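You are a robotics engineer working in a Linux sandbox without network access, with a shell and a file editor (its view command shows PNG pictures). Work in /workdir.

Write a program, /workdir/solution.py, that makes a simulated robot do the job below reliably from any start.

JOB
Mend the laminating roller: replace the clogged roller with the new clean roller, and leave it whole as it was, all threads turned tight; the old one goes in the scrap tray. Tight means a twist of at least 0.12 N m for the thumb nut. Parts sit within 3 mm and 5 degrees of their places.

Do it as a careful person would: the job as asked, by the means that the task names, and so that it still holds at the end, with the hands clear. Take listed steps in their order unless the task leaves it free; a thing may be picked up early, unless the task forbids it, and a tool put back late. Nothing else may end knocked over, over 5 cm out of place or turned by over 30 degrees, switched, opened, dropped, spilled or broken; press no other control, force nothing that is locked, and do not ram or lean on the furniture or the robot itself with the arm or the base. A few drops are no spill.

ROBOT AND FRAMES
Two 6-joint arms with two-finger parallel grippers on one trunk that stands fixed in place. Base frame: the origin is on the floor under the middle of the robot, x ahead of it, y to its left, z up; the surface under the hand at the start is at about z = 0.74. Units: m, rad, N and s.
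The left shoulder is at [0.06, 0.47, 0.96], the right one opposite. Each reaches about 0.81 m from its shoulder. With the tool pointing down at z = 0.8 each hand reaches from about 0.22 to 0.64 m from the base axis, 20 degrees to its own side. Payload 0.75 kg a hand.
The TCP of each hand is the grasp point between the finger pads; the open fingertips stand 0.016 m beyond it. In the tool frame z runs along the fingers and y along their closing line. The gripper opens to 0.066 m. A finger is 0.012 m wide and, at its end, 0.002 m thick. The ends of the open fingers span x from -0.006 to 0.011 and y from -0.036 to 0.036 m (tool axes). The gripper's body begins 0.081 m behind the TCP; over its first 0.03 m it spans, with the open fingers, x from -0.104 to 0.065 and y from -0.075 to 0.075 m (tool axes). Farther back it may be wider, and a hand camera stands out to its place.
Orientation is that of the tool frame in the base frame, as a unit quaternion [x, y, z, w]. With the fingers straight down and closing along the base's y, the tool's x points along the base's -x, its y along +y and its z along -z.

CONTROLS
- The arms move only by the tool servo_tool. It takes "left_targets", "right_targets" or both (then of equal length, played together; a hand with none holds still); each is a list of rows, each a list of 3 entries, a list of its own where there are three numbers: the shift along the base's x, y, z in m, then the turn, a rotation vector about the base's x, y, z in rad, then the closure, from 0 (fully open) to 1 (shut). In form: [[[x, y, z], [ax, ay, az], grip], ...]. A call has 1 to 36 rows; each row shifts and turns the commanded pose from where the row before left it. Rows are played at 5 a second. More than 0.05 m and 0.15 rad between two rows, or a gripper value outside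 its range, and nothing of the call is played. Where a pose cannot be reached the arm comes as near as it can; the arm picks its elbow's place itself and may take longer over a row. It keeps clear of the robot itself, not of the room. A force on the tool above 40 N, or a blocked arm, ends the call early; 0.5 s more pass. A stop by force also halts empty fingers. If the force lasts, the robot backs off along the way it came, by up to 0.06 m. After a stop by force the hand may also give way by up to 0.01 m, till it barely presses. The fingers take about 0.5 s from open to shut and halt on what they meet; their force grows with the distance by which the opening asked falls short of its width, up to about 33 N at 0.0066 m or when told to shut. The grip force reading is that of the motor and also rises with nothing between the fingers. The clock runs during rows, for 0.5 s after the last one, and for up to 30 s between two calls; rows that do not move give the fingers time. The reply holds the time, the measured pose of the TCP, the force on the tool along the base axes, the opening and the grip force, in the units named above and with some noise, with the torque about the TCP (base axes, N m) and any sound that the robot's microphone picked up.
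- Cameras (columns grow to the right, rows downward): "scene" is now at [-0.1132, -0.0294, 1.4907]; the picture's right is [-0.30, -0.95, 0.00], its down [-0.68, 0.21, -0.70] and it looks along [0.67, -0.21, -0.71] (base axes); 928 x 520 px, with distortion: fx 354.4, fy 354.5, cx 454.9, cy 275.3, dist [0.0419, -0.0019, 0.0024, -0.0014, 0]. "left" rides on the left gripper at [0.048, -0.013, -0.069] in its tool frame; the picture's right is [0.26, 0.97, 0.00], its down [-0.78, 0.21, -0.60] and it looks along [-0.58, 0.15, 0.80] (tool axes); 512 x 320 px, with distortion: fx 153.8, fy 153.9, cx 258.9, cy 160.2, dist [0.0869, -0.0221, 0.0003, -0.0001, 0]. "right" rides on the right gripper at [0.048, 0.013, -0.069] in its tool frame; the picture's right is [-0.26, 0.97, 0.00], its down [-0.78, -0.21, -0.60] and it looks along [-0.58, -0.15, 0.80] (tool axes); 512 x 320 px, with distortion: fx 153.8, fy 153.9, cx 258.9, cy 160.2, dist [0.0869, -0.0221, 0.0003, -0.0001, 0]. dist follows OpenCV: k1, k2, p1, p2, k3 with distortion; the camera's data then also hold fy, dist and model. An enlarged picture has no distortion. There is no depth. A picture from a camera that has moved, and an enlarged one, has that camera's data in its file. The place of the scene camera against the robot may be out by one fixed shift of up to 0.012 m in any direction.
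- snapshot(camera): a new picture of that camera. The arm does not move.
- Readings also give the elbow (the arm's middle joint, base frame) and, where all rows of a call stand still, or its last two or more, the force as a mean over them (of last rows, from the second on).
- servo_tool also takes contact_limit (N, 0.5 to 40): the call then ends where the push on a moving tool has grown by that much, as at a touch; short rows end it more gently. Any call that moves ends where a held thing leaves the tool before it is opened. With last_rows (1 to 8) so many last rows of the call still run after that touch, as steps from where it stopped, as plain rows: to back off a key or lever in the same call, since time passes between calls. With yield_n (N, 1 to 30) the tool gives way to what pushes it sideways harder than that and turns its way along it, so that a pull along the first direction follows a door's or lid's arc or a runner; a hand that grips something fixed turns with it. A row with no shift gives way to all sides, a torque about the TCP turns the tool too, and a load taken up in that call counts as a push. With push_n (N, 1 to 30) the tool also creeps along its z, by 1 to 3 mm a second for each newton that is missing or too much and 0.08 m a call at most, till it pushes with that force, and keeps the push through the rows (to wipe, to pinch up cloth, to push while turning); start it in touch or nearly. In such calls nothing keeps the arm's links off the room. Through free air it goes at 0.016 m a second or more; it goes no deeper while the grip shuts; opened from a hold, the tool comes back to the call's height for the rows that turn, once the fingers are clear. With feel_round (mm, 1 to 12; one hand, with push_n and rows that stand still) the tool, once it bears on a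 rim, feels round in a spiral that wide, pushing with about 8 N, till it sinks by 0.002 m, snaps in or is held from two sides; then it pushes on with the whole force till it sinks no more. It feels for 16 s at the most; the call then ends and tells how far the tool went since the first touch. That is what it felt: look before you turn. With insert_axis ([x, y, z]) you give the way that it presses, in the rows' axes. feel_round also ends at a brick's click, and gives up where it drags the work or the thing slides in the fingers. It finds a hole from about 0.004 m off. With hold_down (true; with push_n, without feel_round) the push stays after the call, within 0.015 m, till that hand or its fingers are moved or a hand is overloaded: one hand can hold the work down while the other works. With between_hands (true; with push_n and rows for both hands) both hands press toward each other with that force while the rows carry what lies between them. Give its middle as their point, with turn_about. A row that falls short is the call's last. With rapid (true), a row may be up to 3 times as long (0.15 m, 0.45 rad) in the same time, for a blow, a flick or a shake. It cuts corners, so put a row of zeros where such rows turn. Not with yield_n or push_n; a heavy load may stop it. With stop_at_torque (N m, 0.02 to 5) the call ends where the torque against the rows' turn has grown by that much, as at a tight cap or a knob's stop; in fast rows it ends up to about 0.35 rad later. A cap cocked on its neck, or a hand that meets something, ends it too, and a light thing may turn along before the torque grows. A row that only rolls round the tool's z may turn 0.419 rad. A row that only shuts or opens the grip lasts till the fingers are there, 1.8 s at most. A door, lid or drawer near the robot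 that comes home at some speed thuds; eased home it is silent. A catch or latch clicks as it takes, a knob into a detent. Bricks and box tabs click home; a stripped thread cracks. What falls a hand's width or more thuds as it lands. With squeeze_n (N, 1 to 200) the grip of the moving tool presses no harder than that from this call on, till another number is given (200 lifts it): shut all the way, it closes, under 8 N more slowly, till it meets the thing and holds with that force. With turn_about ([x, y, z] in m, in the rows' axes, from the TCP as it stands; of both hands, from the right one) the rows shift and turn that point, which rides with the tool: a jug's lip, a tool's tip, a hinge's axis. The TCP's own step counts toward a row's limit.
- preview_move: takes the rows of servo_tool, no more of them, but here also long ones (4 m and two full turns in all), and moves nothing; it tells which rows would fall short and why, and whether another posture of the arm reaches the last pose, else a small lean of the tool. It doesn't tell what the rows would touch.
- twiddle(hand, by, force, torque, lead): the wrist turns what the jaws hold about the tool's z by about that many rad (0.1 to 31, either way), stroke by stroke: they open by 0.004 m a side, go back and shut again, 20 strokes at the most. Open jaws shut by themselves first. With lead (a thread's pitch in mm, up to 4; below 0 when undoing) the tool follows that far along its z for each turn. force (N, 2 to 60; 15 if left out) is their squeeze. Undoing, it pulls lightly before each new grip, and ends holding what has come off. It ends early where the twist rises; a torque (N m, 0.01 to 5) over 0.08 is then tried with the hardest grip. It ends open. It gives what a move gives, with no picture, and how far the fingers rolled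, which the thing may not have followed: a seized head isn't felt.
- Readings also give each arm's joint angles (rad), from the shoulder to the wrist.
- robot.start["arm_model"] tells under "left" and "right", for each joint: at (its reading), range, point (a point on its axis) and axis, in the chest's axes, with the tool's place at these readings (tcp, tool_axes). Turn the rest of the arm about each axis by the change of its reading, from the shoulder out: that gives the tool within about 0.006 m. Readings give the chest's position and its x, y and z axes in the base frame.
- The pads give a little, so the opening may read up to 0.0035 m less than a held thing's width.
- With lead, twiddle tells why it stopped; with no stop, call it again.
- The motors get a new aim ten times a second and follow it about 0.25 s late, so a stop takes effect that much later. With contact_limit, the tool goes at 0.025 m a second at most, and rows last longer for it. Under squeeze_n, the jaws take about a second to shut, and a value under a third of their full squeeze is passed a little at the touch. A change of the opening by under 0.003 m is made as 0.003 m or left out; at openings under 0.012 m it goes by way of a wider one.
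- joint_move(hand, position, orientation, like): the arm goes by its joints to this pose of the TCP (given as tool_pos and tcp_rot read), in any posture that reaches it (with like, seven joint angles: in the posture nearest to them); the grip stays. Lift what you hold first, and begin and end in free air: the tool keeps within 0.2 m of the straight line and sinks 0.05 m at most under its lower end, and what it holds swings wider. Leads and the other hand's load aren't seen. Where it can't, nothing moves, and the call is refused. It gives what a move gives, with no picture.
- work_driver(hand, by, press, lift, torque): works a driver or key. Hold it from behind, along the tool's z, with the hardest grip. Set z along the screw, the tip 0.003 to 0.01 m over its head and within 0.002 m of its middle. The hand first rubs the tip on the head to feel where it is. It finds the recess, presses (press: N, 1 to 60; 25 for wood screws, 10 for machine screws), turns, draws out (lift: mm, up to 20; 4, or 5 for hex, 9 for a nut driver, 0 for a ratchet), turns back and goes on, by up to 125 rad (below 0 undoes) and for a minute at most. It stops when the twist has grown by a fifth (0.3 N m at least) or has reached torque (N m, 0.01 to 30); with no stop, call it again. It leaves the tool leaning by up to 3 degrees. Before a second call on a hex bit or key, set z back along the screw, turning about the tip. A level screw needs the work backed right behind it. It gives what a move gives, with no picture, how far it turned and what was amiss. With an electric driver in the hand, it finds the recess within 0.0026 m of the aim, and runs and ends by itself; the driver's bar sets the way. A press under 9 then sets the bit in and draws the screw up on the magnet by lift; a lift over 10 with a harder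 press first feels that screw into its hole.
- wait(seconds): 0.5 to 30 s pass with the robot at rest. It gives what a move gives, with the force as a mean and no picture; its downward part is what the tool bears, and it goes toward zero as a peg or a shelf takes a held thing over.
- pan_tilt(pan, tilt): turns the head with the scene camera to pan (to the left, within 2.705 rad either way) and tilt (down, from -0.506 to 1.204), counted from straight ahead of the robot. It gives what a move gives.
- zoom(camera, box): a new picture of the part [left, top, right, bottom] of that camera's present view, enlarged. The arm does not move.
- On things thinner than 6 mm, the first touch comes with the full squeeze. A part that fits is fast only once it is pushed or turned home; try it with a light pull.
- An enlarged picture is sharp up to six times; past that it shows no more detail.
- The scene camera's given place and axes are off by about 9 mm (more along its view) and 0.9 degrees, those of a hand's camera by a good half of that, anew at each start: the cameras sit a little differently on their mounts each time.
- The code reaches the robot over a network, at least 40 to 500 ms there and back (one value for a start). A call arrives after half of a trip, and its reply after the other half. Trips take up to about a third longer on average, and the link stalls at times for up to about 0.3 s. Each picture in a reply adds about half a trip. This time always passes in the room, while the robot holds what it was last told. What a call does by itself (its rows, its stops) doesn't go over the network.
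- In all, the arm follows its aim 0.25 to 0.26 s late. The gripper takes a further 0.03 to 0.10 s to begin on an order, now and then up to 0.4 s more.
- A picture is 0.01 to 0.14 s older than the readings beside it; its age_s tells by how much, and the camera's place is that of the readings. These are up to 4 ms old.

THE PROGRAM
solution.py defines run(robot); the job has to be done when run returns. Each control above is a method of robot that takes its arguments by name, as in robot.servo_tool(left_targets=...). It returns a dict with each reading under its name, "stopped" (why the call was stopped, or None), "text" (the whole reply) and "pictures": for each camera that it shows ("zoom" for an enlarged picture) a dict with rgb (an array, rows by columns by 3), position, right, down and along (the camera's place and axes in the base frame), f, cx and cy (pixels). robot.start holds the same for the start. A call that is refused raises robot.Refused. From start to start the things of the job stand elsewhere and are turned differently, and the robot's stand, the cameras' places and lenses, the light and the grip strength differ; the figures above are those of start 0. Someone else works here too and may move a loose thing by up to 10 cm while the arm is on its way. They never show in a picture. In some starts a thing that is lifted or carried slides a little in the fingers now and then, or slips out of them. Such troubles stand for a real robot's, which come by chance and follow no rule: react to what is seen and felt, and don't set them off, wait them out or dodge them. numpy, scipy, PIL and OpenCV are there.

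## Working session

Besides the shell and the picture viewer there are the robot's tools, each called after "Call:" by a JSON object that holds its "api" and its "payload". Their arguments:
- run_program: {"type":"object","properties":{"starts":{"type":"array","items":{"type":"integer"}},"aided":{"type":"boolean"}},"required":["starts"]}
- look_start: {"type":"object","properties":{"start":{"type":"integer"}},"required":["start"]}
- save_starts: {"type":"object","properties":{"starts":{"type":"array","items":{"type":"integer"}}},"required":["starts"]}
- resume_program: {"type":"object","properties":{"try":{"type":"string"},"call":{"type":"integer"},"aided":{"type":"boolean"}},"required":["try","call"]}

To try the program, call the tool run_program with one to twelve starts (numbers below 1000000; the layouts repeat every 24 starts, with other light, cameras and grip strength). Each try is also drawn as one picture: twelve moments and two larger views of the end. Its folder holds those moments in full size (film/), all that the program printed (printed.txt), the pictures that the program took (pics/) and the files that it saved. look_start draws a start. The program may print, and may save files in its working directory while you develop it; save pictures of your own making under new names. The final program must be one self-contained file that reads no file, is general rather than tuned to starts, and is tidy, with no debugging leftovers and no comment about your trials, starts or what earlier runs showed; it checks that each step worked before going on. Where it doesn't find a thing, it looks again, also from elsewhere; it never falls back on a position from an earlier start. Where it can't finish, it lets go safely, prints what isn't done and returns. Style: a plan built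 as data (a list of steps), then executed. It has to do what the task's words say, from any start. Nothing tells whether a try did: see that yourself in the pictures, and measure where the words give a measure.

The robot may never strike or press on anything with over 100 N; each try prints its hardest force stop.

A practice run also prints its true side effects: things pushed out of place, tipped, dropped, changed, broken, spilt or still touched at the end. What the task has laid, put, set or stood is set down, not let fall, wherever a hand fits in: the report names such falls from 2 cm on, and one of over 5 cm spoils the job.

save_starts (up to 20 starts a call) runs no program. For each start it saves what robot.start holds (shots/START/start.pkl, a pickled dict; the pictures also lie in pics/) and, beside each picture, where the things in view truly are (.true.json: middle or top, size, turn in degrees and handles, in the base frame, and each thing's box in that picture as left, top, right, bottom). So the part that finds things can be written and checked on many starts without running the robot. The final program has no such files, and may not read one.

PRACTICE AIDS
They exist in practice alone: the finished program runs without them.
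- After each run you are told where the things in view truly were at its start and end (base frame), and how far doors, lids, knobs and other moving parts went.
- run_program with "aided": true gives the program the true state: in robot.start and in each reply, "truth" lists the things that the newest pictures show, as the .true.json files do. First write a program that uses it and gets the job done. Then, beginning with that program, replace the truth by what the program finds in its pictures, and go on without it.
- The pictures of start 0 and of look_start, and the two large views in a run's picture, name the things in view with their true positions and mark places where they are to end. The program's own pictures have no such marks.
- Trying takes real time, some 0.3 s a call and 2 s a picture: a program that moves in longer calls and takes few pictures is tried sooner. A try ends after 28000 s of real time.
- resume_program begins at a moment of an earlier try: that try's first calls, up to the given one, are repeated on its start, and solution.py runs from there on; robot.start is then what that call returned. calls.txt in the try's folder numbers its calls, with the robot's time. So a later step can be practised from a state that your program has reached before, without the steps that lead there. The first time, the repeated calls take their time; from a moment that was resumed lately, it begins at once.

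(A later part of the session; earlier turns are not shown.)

View /tmp/p.png

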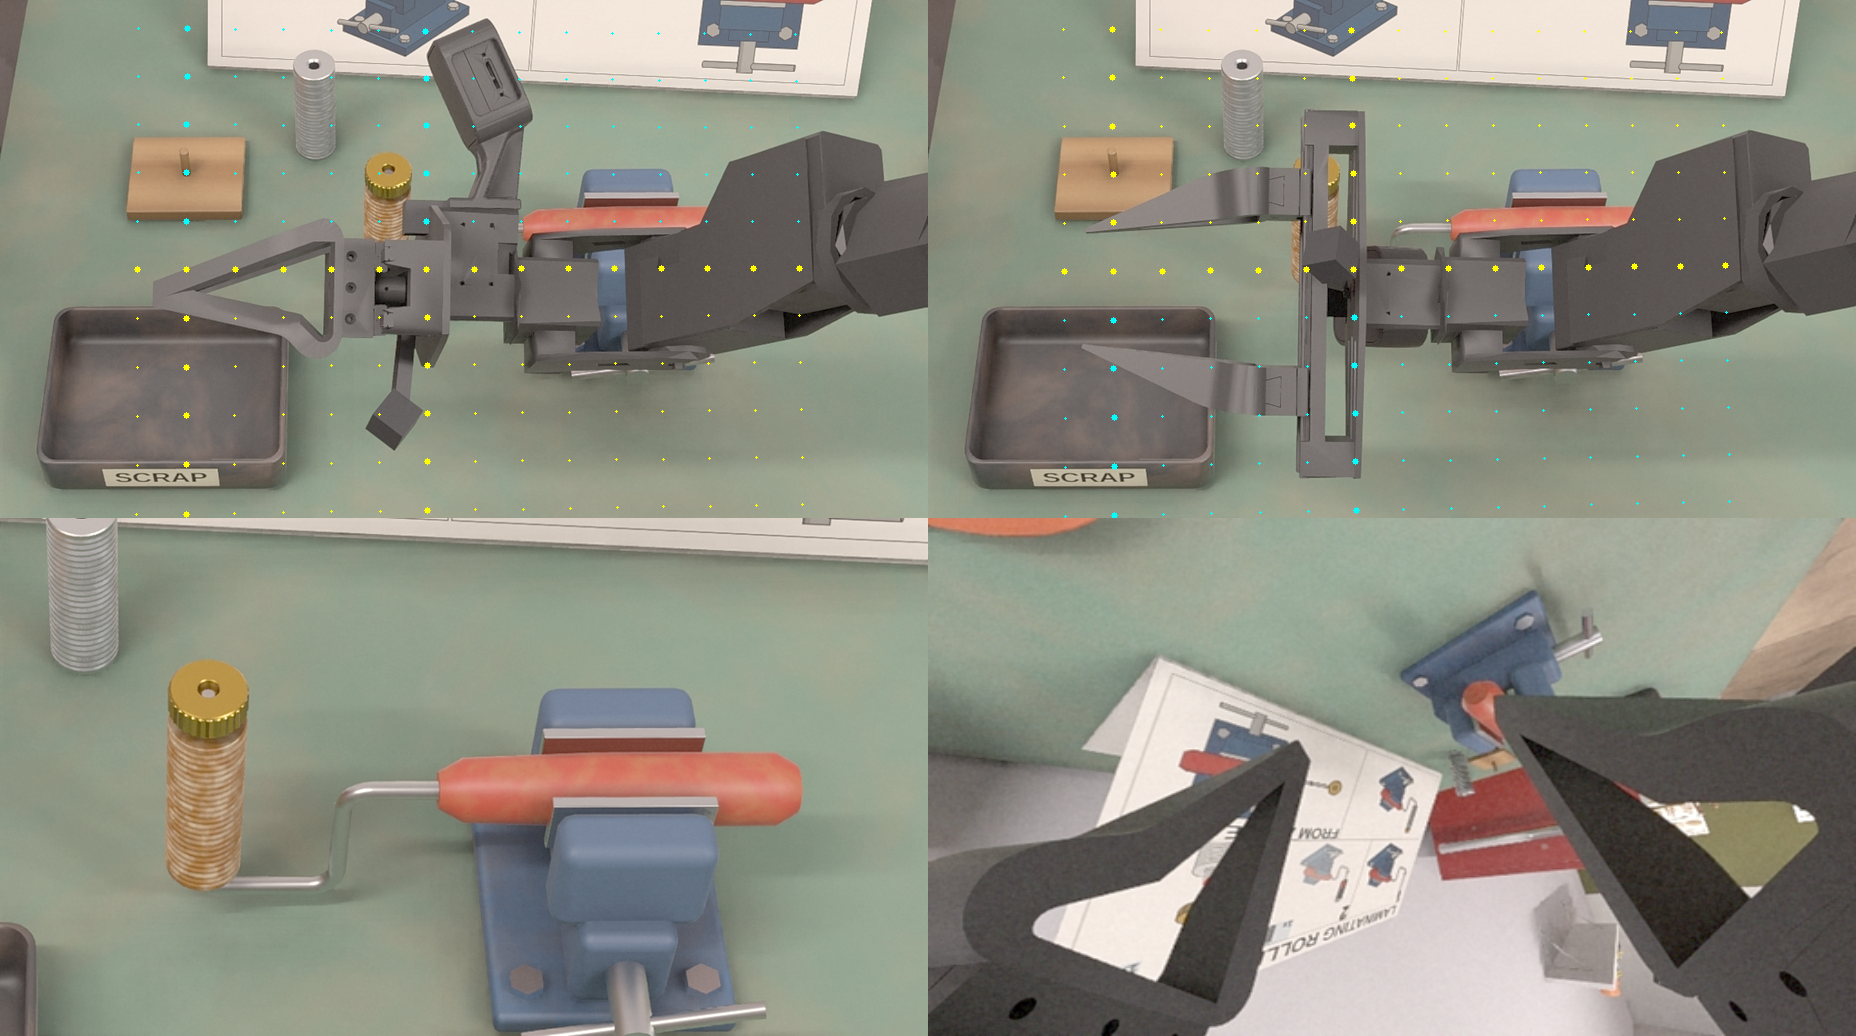

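```bash
cd /workdir; ls; ls dev; wc -l dev/*.py; cat dev/base.py dev/kin.py dev/vis.py
```

```text
dev
mont.py
pics
runs
shots
solution.py
start0
arm.py
base.py
e1.py
e10.py
e11.py
e12.py
e13.py
e14.py
e15.py
e2.py
e3.py
e4.py
e5.py
e6.py
e7.py
e8.py
e9.py
fitfinger.py
kin.py
plot.py
vis.py
vis2.py
   54 dev/arm.py
   45 dev/base.py
   23 dev/e1.py
   15 dev/e10.py
   12 dev/e11.py
   29 dev/e12.py
   17 dev/e13.py
   10 dev/e14.py
   14 dev/e15.py
   26 dev/e2.py
   18 dev/e3.py
   29 dev/e4.py
   15 dev/e5.py
   36 dev/e6.py
   11 dev/e7.py
   11 dev/e8.py
   13 dev/e9.py
   51 dev/fitfinger.py
   27 dev/kin.py
   21 dev/plot.py
   43 dev/vis.py
  132 dev/vis2.py
  652 total
import numpy as np, pickle, cv2
from scipy.spatial.transform import Rotation as Rot
np.set_printoptions(precision=4, suppress=True, linewidth=200)
def rotv(v): return Rot.from_rotvec(np.array(v,float)).as_matrix()
def logr(R): return Rot.from_matrix(R).as_rotvec()
def unit(v): v=np.array(v,float); return v/np.linalg.norm(v)
DOWN=np.diag([-1.,1.,-1.])
def tool(yaw,tilt=0): return rotv([0,0,yaw])@rotv([0,-tilt,0])@DOWN
def proj(p, X):
    d = np.array(X)-p['position']
    x,y,z = d@p['right'], d@p['down'], d@p['along']
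    return np.array([p['cx']+p['f']*x/z, p['cy']+p['f']*y/z])
class Bot:
    def __init__(s,robot):
        s.r=robot; s.last=robot.start; s.grip={'left':0.,'right':0.}; s.log=[]
    def call(s,name,**k):
        r=getattr(s.r,name)(**k)
        if 'left_tool_pos' in r: s.last=r
        return r
    def pose(s,h): return np.array(s.last[h+'_tool_pos']), Rot.from_quat(s.last[h+'_tcp_rot']).as_matrix()
    def show(s,h,tag=''):
        p,R=s.pose(h); l=s.last
        print(tag,h,'t',l['clock'],p,'z',R[:,2],'F',l[h+'_ft_force'],'M',l[h+'_moment'],'w',l[h+'_gripper_width'],l[h+'_finger_force'],'stop',l['stopped'])
    def rel(s,h,d=(0,0,0),w=(0,0,0),grip=None,step=0.03,astep=0.12,n=None,hold=0,**k):
        if grip is not None: s.grip[h]=grip
        d=np.array(d,float); w=np.array(w,float)
        n=n or max(1,int(np.ceil(max(np.linalg.norm(d)/step,np.linalg.norm(w)/astep))))
        rows=[[(d/n).tolist(),(w/n).tolist(),s.grip[h]]]*n+[[[0,0,0],[0,0,0],s.grip[h]]]*hold
        for i in range(0,len(rows),36):
            r=s.call('servo_tool',**{h+'_targets':rows[i:i+36]},**k)
            if r['stopped']: break
        return r
    def to(s,h,p,R=None,**k):
        p0,R0=s.pose(h)
        return s.rel(h,np.array(p)-p0,logr(R@R0.T) if R is not None else (0,0,0),**k)
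    def truth(s,r=None):
        return {t['name']:t for t in (r or s.last).get('truth',[])}
    def zoomat(s,cam,uv,k=6):
        W,H=(928,520) if cam=='scene' else (512,320)
        w,h=W/k/2,H/k/2
        u=min(max(uv[0],w),W-w); v=min(max(uv[1],h),H-h)
        r=s.call('zoom',camera=cam,box=[int(u-w),int(v-h),int(u+w),int(v+h)])
        return r['pictures']['zoom']
    def snap(s,cam):
        return s.call('snapshot',camera=cam)['pictures'][cam]
UP_ARM, ARM_BEND, FOREARM, HANDLEN = 0.30594, 0.1974, 0.3, 0.1997
def shoulder(h): return np.array([0.06, 0.47 if h=='left' else -0.47, 0.96])
def Rz(a): return rotv([0,0,a])
def Ry(a): return rotv([0,a,0])
def fk(h,q):
    R1=Rz(q[0]); e=shoulder(h)+R1@Ry(q[1]+ARM_BEND)@[0,0,UP_ARM]
    R3=R1@Ry(q[1]+q[2]); w=e+R3@[0,0,FOREARM]
    R=R3@Rz(q[3])@Ry(q[4])@Rz(q[5])
    return w+R@[0,0,HANDLEN],R
def ik(h,p,R):
    w=p-R[:,2]*HANDLEN-shoulder(h)
    q0=np.arctan2(w[1],w[0]); r=np.hypot(w[0],w[1]); d=np.linalg.norm(w)
    c=(d*d-UP_ARM**2-FOREARM**2)/(2*UP_ARM*FOREARM)
    if abs(c)>1: return None
    e=np.arccos(c)
    q1=np.arctan2(r,w[2])-np.arctan2(FOREARM*np.sin(e),UP_ARM+FOREARM*c)-ARM_BEND
    q2=e+ARM_BEND
    M=(Rz(q0)@Ry(q1+q2)).T@R
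    return np.array([q0,q1,q2,np.arctan2(M[1,2],M[0,2]),np.arccos(M[2,2]),np.arctan2(M[2,1],-M[2,0])])
def joints(h,r):
    q=np.array(r[h+'_joint angles'])[[0,1,3,4,5,6]]
    return q*[-1,1,1,-1,1,-1] if h=='left' else q
def jac(h,q):
    p,R=fk(h,q); J=[]
    for e in np.eye(6):
        p1,R1=fk(h,q+1e-6*e); J.append(np.r_[p1-p,logr(R1@R.T)]/1e-6)
    return np.array(J).T
from scipy.optimize import least_squares
from scipy.ndimage import map_coordinates
MOUNT={h:(np.array([0.0479,s*0.0127,-0.0696]),
   Rot.from_matrix([[-s*0.2559,0.9667,0],[-0.7758,-s*0.2053,-0.5967],[-0.5768,-s*0.1527,0.8025]]).as_matrix()) for h,s in (('left',-1),('right',1))}
class View:
    def __init__(s,pic,C=None,M=None):
        s.rgb=pic['rgb']; s.f=pic['f']; s.c=np.array([pic['cx'],pic['cy']])
        s.C=np.array(pic['position']) if C is None else C
        s.M=np.array([pic['right'],pic['down'],pic['along']]) if M is None else M
        s.img=cv2.GaussianBlur(np.sqrt(s.rgb.astype(np.float32)/255+0.01),(0,0),1.0)
    def project(s,X):
        d=(np.asarray(X)-s.C)@s.M.T
        return s.c+s.f*d[...,:2]/d[...,2:]
    def ray(s,uv):
        d=np.concatenate([(np.asarray(uv)-s.c)/s.f,np.ones(np.shape(uv)[:-1]+(1,))],-1)@s.M
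        return d/np.linalg.norm(d,axis=-1,keepdims=True)
    def inside(s,P,m=3):
        H,W=s.rgb.shape[:2]
        return (P[...,0]>m)&(P[...,0]<W-1-m)&(P[...,1]>m)&(P[...,1]<H-1-m)
    def sample(s,P):
        Q=P.reshape(P.shape[0],-1,2).astype(np.float32)
        return cv2.remap(s.img,Q[...,0],Q[...,1],cv2.INTER_LINEAR,borderMode=cv2.BORDER_REPLICATE).reshape(P.shape[:-1]+(3,))
    def edges(s,P,n,reach,keep=3,along=3):
        t=np.arange(-reach-2,reach+3.); a=np.arange(-along,along+1.)
        T=np.c_[-n[:,1],n[:,0]]
        prof=s.sample(P[:,None,None]+t[None,:,None,None]*n[:,None,None]+a[None,None,:,None]*T[:,None,None]).mean(2)
        g=np.linalg.norm(prof[:,2:]-prof[:,:-2],axis=2)
        l,m,r=g[:,:-2],g[:,1:-1],g[:,2:]
        peak=np.where((m>=l)&(m>r),m,0)
        at=t[2:-2]+0.5*(l-r)/np.minimum(l-2*m+r,-1e-9)
        k=np.argsort(-peak,1)[:,:keep]
        return np.take_along_axis(at,k,1),np.take_along_axis(peak,k,1)
def seg(a,b,n):
    t=(np.arange(n)[:,None]+0.5)/n
    return a+(b-a)*t,np.tile(unit(b-a),(n,1))
def normals(v,X,T):
    P=v.project(X); d=v.project(X+1e-4*T)-P; d/=np.linalg.norm(d,axis=1,keepdims=True)
    return P,np.c_[d[:,1],-d[:,0]]
def draw(v,P,im=None,col=(0,255,0)):
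    im=(255*(v.rgb/255.)**0.7).astype(np.uint8) if im is None else im
    for p in P:
        if np.all(np.abs(p)<5000): cv2.circle(im,(int(p[0]*16),int(p[1]*16)),16,col,-1,cv2.LINE_AA,4)
    return im
```

```bash
cd /workdir; cat dev/vis2.py dev/arm.py
```

```text
FINGER=np.array([[15.85,12.06,-9],[11.5,.21,14.89],[1.43,-.13,13.96],[-6.81,2.16,-9]])/1000-[0.0027,0,0]
def finger_outline(side,width):
    V=(FINGER+[0,width/2,0])*[1,side,1]
    S=[seg(V[0],V[1],20),seg(V[1],V[2],12),seg(V[2],V[3],20)]
    return np.vstack([a for a,b in S]),-side*np.vstack([b for a,b in S])
def grid(r,step):
    g=np.arange(-r,r+1e-6,step); return np.stack(np.meshgrid(g,g),-1).reshape(-1,2)
def gauss_newton(res,x,scale,iters=4):
    for _ in range(iters):
        r,w=res(x); J=np.stack([(res(x+1e-6*e)[0]-r)/1e-6 for e in np.eye(len(x))],1)
        w=w/np.where(w<0,-1,1+(r/scale)**2)
        x=x-np.linalg.solve(J.T@(J*w[:,None])+1e-6*np.eye(len(x)),J.T@(r*w))
    return x
def calibrate(h,shots):
    """shots: (pic, side, width)"""
    C,M=MOUNT[h]; V=[View(p,C,M) for p,s,w in shots]; O=[finger_outline(s,w) for p,s,w in shots]
    def put(x):
        for v in V: v.C,v.M=C+x[:3],M@rotv(x[3:])
    S=grid(70,2.); maps=[]
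    for v,o in zip(V,O):
        P,n=normals(v,*o); Q=P[None]+S[:,None]
        maps.append(np.clip((v.sample(Q+3*n)-v.sample(Q-3*n)).mean(2),-0.08,0.08).mean(1).reshape(71,71))
    g=np.arange(-0.014,0.0141,0.0005); D=np.stack(np.meshgrid(g,g,g),-1).reshape(-1,3); sc=-(D**2).sum(1)*20
    for v,o,m in zip(V,O,maps):
        X=o[0][26]; d=(v.project(X-D)-v.project(X)+70)/2
        sc=sc+map_coordinates(m,d.T[::-1],order=1)
    x=np.r_[D[np.argmax(sc)],0,0,0]
    for reach in (7,4,3):
        put(x); E=[]
        for v,o in zip(V,O):
            P,n=normals(v,*o); at,g=v.edges(P,n,reach,1); E.append((P+at*n,n,(g[:,0]>0.012)&v.inside(P)))
        def res(x):
            put(x)
            return np.concatenate([((e-v.project(o[0]))*n).sum(1) for v,o,(e,n,k) in zip(V,O,E)]+[x[3:]/0.006*2]),np.concatenate([k*1. for e,n,k in E]+[-np.ones(3)])
        x=gauss_newton(res,x,0.7)
    r,w=res(x)
    return (C+x[:3],M@rotv(x[3:])),np.mean((np.abs(r)<1)[:-3]&(w[:-3]>0)),x
def across(a):
    u=unit(np.cross(a,[1,0,0] if abs(a[0])<0.8 else [0,1,0])); return u,np.cross(a,u)
def outline(shape,c,a,C,seen=None):
    """shape: list of (kind, radius, depth..., n)"""
    d=C-c; up=d@a; u=d-up*a; dist=np.linalg.norm(u); u=u/dist; v=np.cross(a,u)
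    X,T,ok=[],[],[]
    for kind,r,h0,h1,n in shape:
        pt=np.arccos(min(r/dist,0.99)); t=(np.arange(n)+0.5)/n
        if kind=='side':
            for s in (1,-1):
                X.append(c+r*(np.cos(pt)*u+s*np.sin(pt)*v)-(h0+(h1-h0)*t)[:,None]*a); T.append(np.tile(-s*a,(n,1))); ok.append(np.full(2*n//2,dist>r))
            continue
        ph=2*np.pi*t-np.pi; near=np.abs(ph)<pt*0.97
        X.append(c-h0*a+r*(np.cos(ph)[:,None]*u+np.sin(ph)[:,None]*v)); T.append(-np.sin(ph)[:,None]*u+np.cos(ph)[:,None]*v)
        above=(up+h0)/dist
        ok.append({'top':near|(above>0.1),'bottom':near|(above<-0.1),'hole':np.full(n,above>0.3),'near':near,'far':~near&(above>0.1)}[kind])
    return np.vstack(X),np.vstack(T),np.concatenate(ok)
def clear_of_fingers(v,P,width):
    ok=np.ones(len(P),bool)
    if width is None: return ok
    for side in (-1,1):
        V=(FINGER+[0,width/2,0])*[1,side,1]
        V[0]=V[1]+2*(V[0]-V[1]); V[3]=V[2]+2*(V[3]-V[2])
        Q=v.project(V); ins=np.ones(len(P),bool)
        for i in range(3):
            d=unit(Q[i+1]-Q[i]); ins&=side*((P-Q[i])@[d[1],-d[0]])>-5
        ok&=~ins
    return ok
def coarse(v,shape,c,a,width,radius,depths=(1,),step=2.):
    best=(-1,c)
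    for k in depths:
        ck=v.C+(c-v.C)*k; X,T,ok=outline(shape,ck,a,v.C); P,n=normals(v,X[ok],T[ok])
        S=grid(radius,step); Q=P[None]+S[:,None]
        g=np.linalg.norm(v.sample(Q+step*n)-v.sample(Q-step*n),axis=2)
        t=np.c_[-n[:,1],n[:,0]]
        g2=np.linalg.norm(v.sample(Q+step*t)-v.sample(Q-step*t),axis=2)
        sc=(np.clip(g-g2,-0.03,0.08)*v.inside(Q)).mean(1); i=np.argmax(sc)
        if sc[i]>best[0]: best=(sc[i],v.C+v.ray(v.project(ck)+S[i])*np.linalg.norm(ck-v.C))
    return best[1]
def refine(views,shape,c,a,width,reaches=(8,5,3,2),a_sd=0.1,c_sd=0.02):
    a0,c0=a,c; u,w=across(a0); x=np.zeros(5)
    pose=lambda x:(c0+x[:3],unit(a0+x[3]*u+x[4]*w))
    for reach in reaches:
        E=[]
        for v in views:
            X,T,ok=outline(shape,*pose(x),v.C); P,n=normals(v,X,T)
            ok=ok&v.inside(P)&clear_of_fingers(v,P,width)
            at,g=v.edges(P,n,reach); k=np.argmax(np.minimum(g,0.08)/(1+(at/reach)**2*2),1); i=np.arange(len(P))
            E.append((P+at[i,k][:,None]*n,n,ok*np.clip(g[i,k]/0.04,0,1)*(g[i,k]>0.01),ok))
        def res(x):
            return (np.concatenate([((e-v.project(outline(shape,*pose(x),v.C)[0]))*n).sum(1) for v,(e,n,k,ok) in zip(views,E)]+[x/np.r_[[c_sd]*3,a_sd,a_sd]*2]),
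                    np.concatenate([k for e,n,k,ok in E]+[-np.ones(5)]))
        x=gauss_newton(res,x,max(reach/4,0.8))
    r,wt=res(x); ok=np.concatenate([e[3] for e in E])
    return (*pose(x),np.sum((np.abs(r[:-5])<1.5)&(wt[:-5]>0.4))/max(ok.sum(),1))
WHOLE=[('top',0.012,0,0,60),('hole',0.0037,0,0,24),('side',0.0125,0.017,0.088,30),('bottom',0.0125,0.090,0,50)]
NUTTOP=WHOLE[:2]
def overlay(v,shape,c,a,width):
    X,T,ok=outline(shape,c,a,v.C); P=v.project(X); return draw(v,P[ok&clear_of_fingers(v,P,width)])
def zoom_tool(b,h,mount,X,k):
    C,M=mount; d=M@(X-C); x=d[:2]/d[2]; r2=x@x
    return b.zoomat(h,np.array([258.9,160.2])+153.8*x*(1+0.0869*r2-0.0221*r2*r2),k)
def calib(b,h):
    w=b.last[h+'_gripper_width']
    m,q,x=calibrate(h,[(zoom_tool(b,h,MOUNT[h],np.array([0.003,s*w/2,0.004]),4),s,w) for s in (-1,1)])
    print('calib',h,q,x*1000); return m
DEL=np.array([0.008,0.015,0.017,0.005,0.005,0.006])
def settle(b,h,p,R,tol=0.0007,tries=6,sign=(1,1,1,1,-1,1)):
    for i in range(tries):
        p0,R0=b.pose(h)
        if i and np.linalg.norm((p-p0)*[1,1,0.5])<tol and np.linalg.norm(logr(R@R0.T))<0.008: break
        q=ik(h,p,R); rows=[]
        if i>1: q=ik(h,(p+p0)/2,rotv(logr(R@R0.T)/2)@R0)
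        for a in (-3,-3,-3,-2,-1,0):
            p1,R1=fk(h,q+a*DEL*sign); rows.append([(p1-p0).tolist(),logr(R1@R0.T).tolist(),b.grip[h]]); p0,R0=p1,R1
        b.call('servo_tool',**{h+'_targets':rows})
    p0,R0=b.pose(h); print('settle',i,(p0-p)*1000,logr(R0@R.T)*1000)

def turn_to(a,b):
    w=np.cross(a,b); s=np.linalg.norm(w); return rotv(w/max(s,1e-12)*np.arctan2(s,a@b))
def see(b,h,m,top,shape,c,a,radius=110,k=3,mid=0.025,tilts=(-0.06,0,0.06)):
    p,R=b.pose(h); w=b.last[h+'_gripper_width']; c=R.T@(c-p); a=R.T@a
    v=View(zoom_tool(b,h,m,c-a*mid,k),*m)
    c1=coarse(v,top,c,a,w,radius,depths=(0.87,0.93,1,1.07,1.15) if radius>50 else (0.96,1,1.04))
    c2,a2,q2=refine([v],top,c1,a,w,a_sd=0.01)
    c3,a3,q3=max([refine([v],shape,c2,unit(a+[dx,0,0]),w,reaches=(10,5,3,2)) for dx in tilts],key=lambda t:t[2])
    b.n=getattr(b,'n',0)+1; cv2.imwrite(f'fit{b.n:02d}.png',overlay(v,shape,c3,a3,w)[:,:,::-1])
    print('see tool',c3*1000,a3*57.3,'%.2f %.2f'%(q2,q3),'world',(p+R@c3)*1000,R@a3*57.3)
    return p+R@c3,R@a3
def peek(b,X,k=6):
    if not hasattr(b,'sc'): b.sc=b.snap('scene')
    r=b.zoomat('scene',proj(b.sc,X),k); return r
def tr(b,r=None):
    r=r or b.call('snapshot',camera='scene')
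    print('   truth',[(n[:7],t['centre'],t['yaw'],t['tilt']) for n,t in b.truth(r).items() if n in('thumb nut','clean roller','clogged roller')])
PLAY=np.array([0.006,0.014,0.003,0.002,0.002,0.004])
def blend(A,B,t): return A[0]+(B[0]-A[0])*t, rotv(logr(B[1]@A[1].T)*t)@A[1]
class Arm:
    def __init__(s,b,h):
        s.b,s.h=b,h; s.grip=0.; s.sag=np.array([0,0.015,0,0,0.02,0]); s.aim=None
    def pose(s): return s.b.pose(s.h)
    def q(s): return ik(s.h,*s.pose())
    def sync(s,p,R):
        r=s.b.call('joint_move',hand=s.h,position=list(map(float,p)),orientation=Rot.from_matrix(R).as_quat().tolist())
        s.aim=(np.array(p,float),R); s.sag=s.q()-ik(s.h,*s.aim); print('sync',s.sag*1000,r['stopped'])
    def play(s,poses,**k):
        rows=[]
        for p,R in poses:
            rows.append([(p-s.aim[0]).tolist(),logr(R@s.aim[1].T).tolist(),s.grip]); s.aim=(p,R)
        for i in range(0,len(rows),36):
            r=s.b.call('servo_tool',**{s.h+'_targets':rows[i:i+36]},**k)
            if r['stopped']: print('STOPPED',r['stopped']); break
        return r
    def jplay(s,Q,**k): return s.play([fk(s.h,q) for q in Q],**k)
    def move(s,p,R,step=0.02,learn=True):
        q0=ik(s.h,*s.aim); A=fk(s.h,q0+s.sag); B=(np.array(p,float),R)
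        n=int(max(np.linalg.norm(B[0]-A[0])/step,np.linalg.norm(logr(B[1]@A[1].T))/0.085))+2
        t=np.arange(1,n+1)/n; t=t-0.4*np.sin(2*np.pi*t)/(2*np.pi)
        Q=np.array([q0]+[ik(s.h,*blend(A,B,x))-s.sag for x in t])
        ff=np.clip(np.diff(Q,axis=0)/0.0005,-1,1)*PLAY
        s.jplay(list(Q[1:]+ff)+[Q[-1]+ff[-1]]*2+[Q[-1]])
        if learn: s.sag=s.q()-Q[-1]
    def settle(s,p,R,tol=0.001,ztol=0.0013,rtol=0.02,tries=10,wig=0.05):
        W=np.r_[[1/0.0002]*3,[1/0.01]*3]; log=[]
        for i in range(tries+1):
            p0,R0=s.pose(); e=np.r_[p-p0,logr(R@R0.T)]; log.append((e[:3]*1000).round(1).tolist())
            if i==tries or np.linalg.norm(e[:2])<tol and abs(e[2])<ztol and np.linalg.norm(e[3:])<rtol: break
            J=jac(s.h,s.q())
            for free in ([2,3,4,5],[0,2,3,4,5],[1,2,3,4,5],[0,1,2,3,4,5]):
                d=np.zeros(6); d[free]=np.linalg.lstsq(J[:,free]*W[:,None],e*W,rcond=None)[0]
                if np.linalg.norm((J@d-e)[3:])<0.75*rtol: break
            log.append(free[:2])
            q=ik(s.h,*s.aim)+d*(0.8 if np.linalg.norm(e[:3])>0.003 else 0.55); k=np.clip(d/0.001,-1,1)*PLAY*0.75; w=np.r_[0,0,0,0,0,wig]
            s.jplay([q+k+w,q+k-w,q+k,q] if free[0]<2 else [q+k+w,q+k-w,q])
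        s.sag=s.q()-ik(s.h,*s.aim); s.log=log
        return i
    def jaws(s,g,**k):
        s.grip=g; return s.play([s.aim]*4,**k)
    def roll(s,by,rise=0,step=0.4,**k):
        n=int(abs(by)/step)+1; p,R=s.aim
        return s.play([(p-R[:,2]*rise*t,R@Rz(by*t)) for t in np.arange(1,n+1)/n],**k)
    def push(s,d,hold=2):
        p,R=s.aim; return s.play([(p+np.array(d)*t,R) for t in (0.33,0.66,1)+(1,)*hold])
    def fine(s,d):
        J=jac(s.h,s.q()); W=np.r_[[1/0.0002]*3,[1/0.01]*3]; o=np.zeros(6)
        o[2:]=np.linalg.lstsq(J[:,2:]*W[:,None],np.r_[d,0,0,0]*W,rcond=None)[0]; return o
    def path(s,D,rolls=None,**k):
        q=ik(s.h,*s.aim); rolls=np.zeros(len(D)) if rolls is None else rolls
        return s.jplay([q+s.fine(d)+[0,0,0,0,0,r] for d,r in zip(D,rolls)],**k)
```

```bash
cd /workdir; cat dev/e6.py; echo ------; cat dev/e11.py; echo -----; cat dev/e12.py; echo -----; cat dev/e13.py; echo ----; cat dev/e14.py
```

```text
def run(robot):
    b=Bot(robot); out=[]; np.set_printoptions(precision=2)
    N=np.array(b.truth()['thumb nut']['centre'])+[0,0,0.007]; N0=N
    h='left' if N[1]>0 else 'right'; o='right' if h=='left' else 'left'; sg=1 if h=='left' else -1
    b.to(o,[0.28,-0.28*sg,1.1]); b.call('pan_tilt',pan=0,tilt=0.85)
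    d=N-shoulder(h); yaw=np.arctan2(d[1],d[0]); A=Arm(b,h)
    A.sync(b.pose(h)[0],DOWN)
    A.move([N[0],N[1],0.91],tool(yaw))
    m=calib(b,h); a=np.array([0,0,1.])
    for up in (0.03,0.004):
        R=turn_to(np.array([0,0,1.]),a)@tool(yaw)
        A.move(N+a*up,R); A.settle(N+a*up,R)
        N,a=see(b,h,m,NUTTOP,WHOLE,N,a)
    np.set_printoptions(precision=4)
    b.show(h); print(A.sag)
    R=turn_to(np.array([0,0,1.]),a)@tool(yaw)@Rz(2.6)
    A.roll(2.6); b.show(h,'wound')
    for i in range(14):
        print('settle',A.settle(N+a*0.004-R[:,0]*0.001,R))
        A.jaws(1,squeeze_n=200); b.show(h,'shut')
        if i==0:
            for k in range(6): A.roll(-0.04); b.show(h,'break')
            tr(b)
            A.roll(-4.96); 
        else: A.roll(-5.2)
        b.show(h,'turned')
        z0=A.pose()[0][2]
        A.push([0,0,0.014]); b.show(h,'pull'); tr(b)
        if A.pose()[0][2]>z0+0.004 or b.last[h+'_gripper_width']<0.015: break
        A.push([0,0,-0.014+0.0008]); 
        A.jaws(0.45); b.show(h,'open')
        A.roll(5.2); b.show(h,'wound')
        N,a2=see(b,h,m,NUTTOP,NUTTOP,N+a*0.0008,a,radius=40,tilts=(0,))
    peek(b,N0)
    zoom_tool(b,h,m,np.array([0,0,0.02]),3)
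    pickle.dump((h,m,N,a,R,A.aim,A.sag,N0,yaw),open('state.pkl','wb'))
------
def run(robot):
    b=Bot(robot); np.set_printoptions(precision=3)
    h,m,N,a,R,aim,sag,N0,yaw=pickle.load(open('/workdir/runs/018_start1/state.pkl','rb'))
    A=Arm(b,h); A.sag=sag; A.grip=1.
    b.call('wait',seconds=0.5); A.aim=fk(h,A.q()-sag); q0=A.q()[5]
    A.jaws(1,squeeze_n=200)
    for i in range(40):
        r=A.roll(0.06); 
        y=b.truth(b.call('snapshot',camera='scene'))['thumb nut'] if i%4==3 else None
        print(i,'%.3f'%(A.q()[5]-q0),r[h+'_moment'],r[h+'_gripper_width'],y and (y['yaw'],y['centre']),[l for l in r['text'].split('\n') if 'sound' in l or 'heard' in l or 'crack' in l])
        if r['stopped']: break
    print(r.keys())
-----
ROLLER=[('top',0.0125,0,0,50),('side',0.0125,0.002,0.073,40),('bottom',0.0125,0.075,0,50)]
def run(robot):
    b=Bot(robot); np.set_printoptions(precision=2)
    h,m,N,a,R,aim,sag,N0,yaw=pickle.load(open('/workdir/runs/016_start1/state.pkl','rb'))
    A=Arm(b,h); A.aim=aim; A.sag=sag; A.grip=1.; Z=np.array([0,0,1.])
    b.call('wait',seconds=0.5); A.sag=A.q()-ik(h,*A.aim)
    E=turn_to(a,Z); p,R=A.pose(); R=E.T@tool(yaw)
    A.move(p+Z*0.03,A.pose()[1]); A.roll(2.6)
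    S=np.array([0.31,-0.10,0.74+0.014+0.003])
    A.move(S+Z*0.13,R); A.move(S+Z*0.012,R); b.show(h,'above')
    for i in range(8):
        A.move(S+Z*(0.009-0.003*i),R,learn=False); print('down',(A.pose()[0]-S)*1000,b.last[h+'_ft_force'])
    A.jaws(0.5); A.move(S+Z*0.13,R); tr(b)
    T=np.array([0.4275,-0.034,0.8455]); R=E.T@tool(yaw,0.6); A.jaws(0.2)
    A.move(T+Z*0.05-R[:,2]*0.02,R)
    A.move(T-Z*0.03-R[:,2]*0.045,R); b.snap(h)
    T,a=see(b,h,m,ROLLER,ROLLER,T,a,k=2,mid=0.04,radius=70); E=turn_to(a,Z); R=E.T@tool(yaw,0.6)
    G=T-a*0.03-R[:,0]*0.002
    A.move(G,R); A.settle(G,R)
    T,a=see(b,h,m,ROLLER,ROLLER,T,a,k=2,mid=0.04,radius=30); E=turn_to(a,Z); R=E.T@tool(yaw,0.6)
    G=T-a*0.03-R[:,0]*0.002; A.settle(G,R)
    A.jaws(1); b.show(h,'shut'); G=A.pose()[0]
    see(b,h,m,ROLLER,ROLLER,T,a,k=2,mid=0.04,radius=20)
    for i in range(1,6):
        A.move(G+Z*0.02*i,R,step=0.005); print('up',(A.pose()[0]-G)*1000,b.last[h+'_ft_force'],b.last[h+'_moment'])
    tr(b); b.snap(h)
    T2,a2=see(b,h,m,ROLLER,ROLLER,T+Z*0.1,a,k=2,mid=0.06,radius=20)
    p,R1=A.pose(); zoom_tool(b,h,m,R1.T@(T2-a2*0.085-p),5); peek(b,N0)
    pickle.dump((h,m,T,a,R,G,A.aim,A.sag,N0,yaw),open('state.pkl','wb'))
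-----
def run(robot):
    b=Bot(robot); np.set_printoptions(precision=1)
    h,m,T,a,R,G,aim,sag,N0,yaw=pickle.load(open('/workdir/runs/021_start1/state.pkl','rb'))
    A=Arm(b,h); A.aim=aim; A.sag=sag; A.grip=1.; Z=np.array([0,0,1.])
    b.call('wait',seconds=0.5)
    for d in ((0,0),(0.0015,0),(0.003,0),(0,0.0015),(0,0.003),(-0.002,0),(-0.003,0),(0,-0.002),(0,-0.003),(0.002,0.002),(0,0)):
        p=G+[d[0],d[1],0.087]
        A.move(p+Z*0.003,R); A.settle(p+Z*0.003,R,tol=0.0007); p0=A.pose()[0]
        t=b.truth(b.call('snapshot',camera='scene')).get('clogged roller') if d==(0,0) else None
        A.path([-Z*z for z in (0.002,0.004,0.006,0.008,0.010)]); p1=A.pose()[0]; f1=b.last[h+'_ft_force']
        A.move(p-Z*0.010,R,step=0.003,learn=False)
        print(np.array(d)*1000,'from',(p0-G)*1000,'to',(p1-G)*1000,f1,'then',(A.pose()[0]-G)*1000,b.last[h+'_ft_force'],t and (t['centre'],t['tilt']))
        if d==(0,0) and b.last['clock']>260: break
        A.move(p+Z*0.012,R,step=0.005)
    for i in (3,2,1,0,-0.3):
        A.move(G+Z*0.02*i,R,step=0.005,learn=False); print('down',(A.pose()[0]-G)*1000,b.last[h+'_ft_force'],b.last[h+'_moment'])
    tr(b)
----
def run(robot):
    b=Bot(robot); out={}; print([(robot.start[h+'_tool_pos']) for h in ('left','right')])
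    for h,sg in (('left',1),('right',-1)):
        b.call('joint_move',hand=h,position=[0.33,0.47*sg,1.12],orientation=Rot.from_matrix(DOWN).as_quat().tolist())
    b.call('pan_tilt',pan=0,tilt=0.88)
    r=b.call('snapshot',camera='scene'); out['truth']=r['truth']; out['full']=p=r['pictures']['scene']
    P=np.array([proj(p,[x,y,z]) for x,z in ((0.24,0.74),(0.68,0.83)) for y in (-0.34,0.36)])
    c=(P.max(0)+P.min(0))/2; k=min(np.array([928,520])/np.ptp(P,axis=0))
    out['zoom']=b.zoomat('scene',c,k); print(k)
    pickle.dump(out,open('look.pkl','wb'))
```

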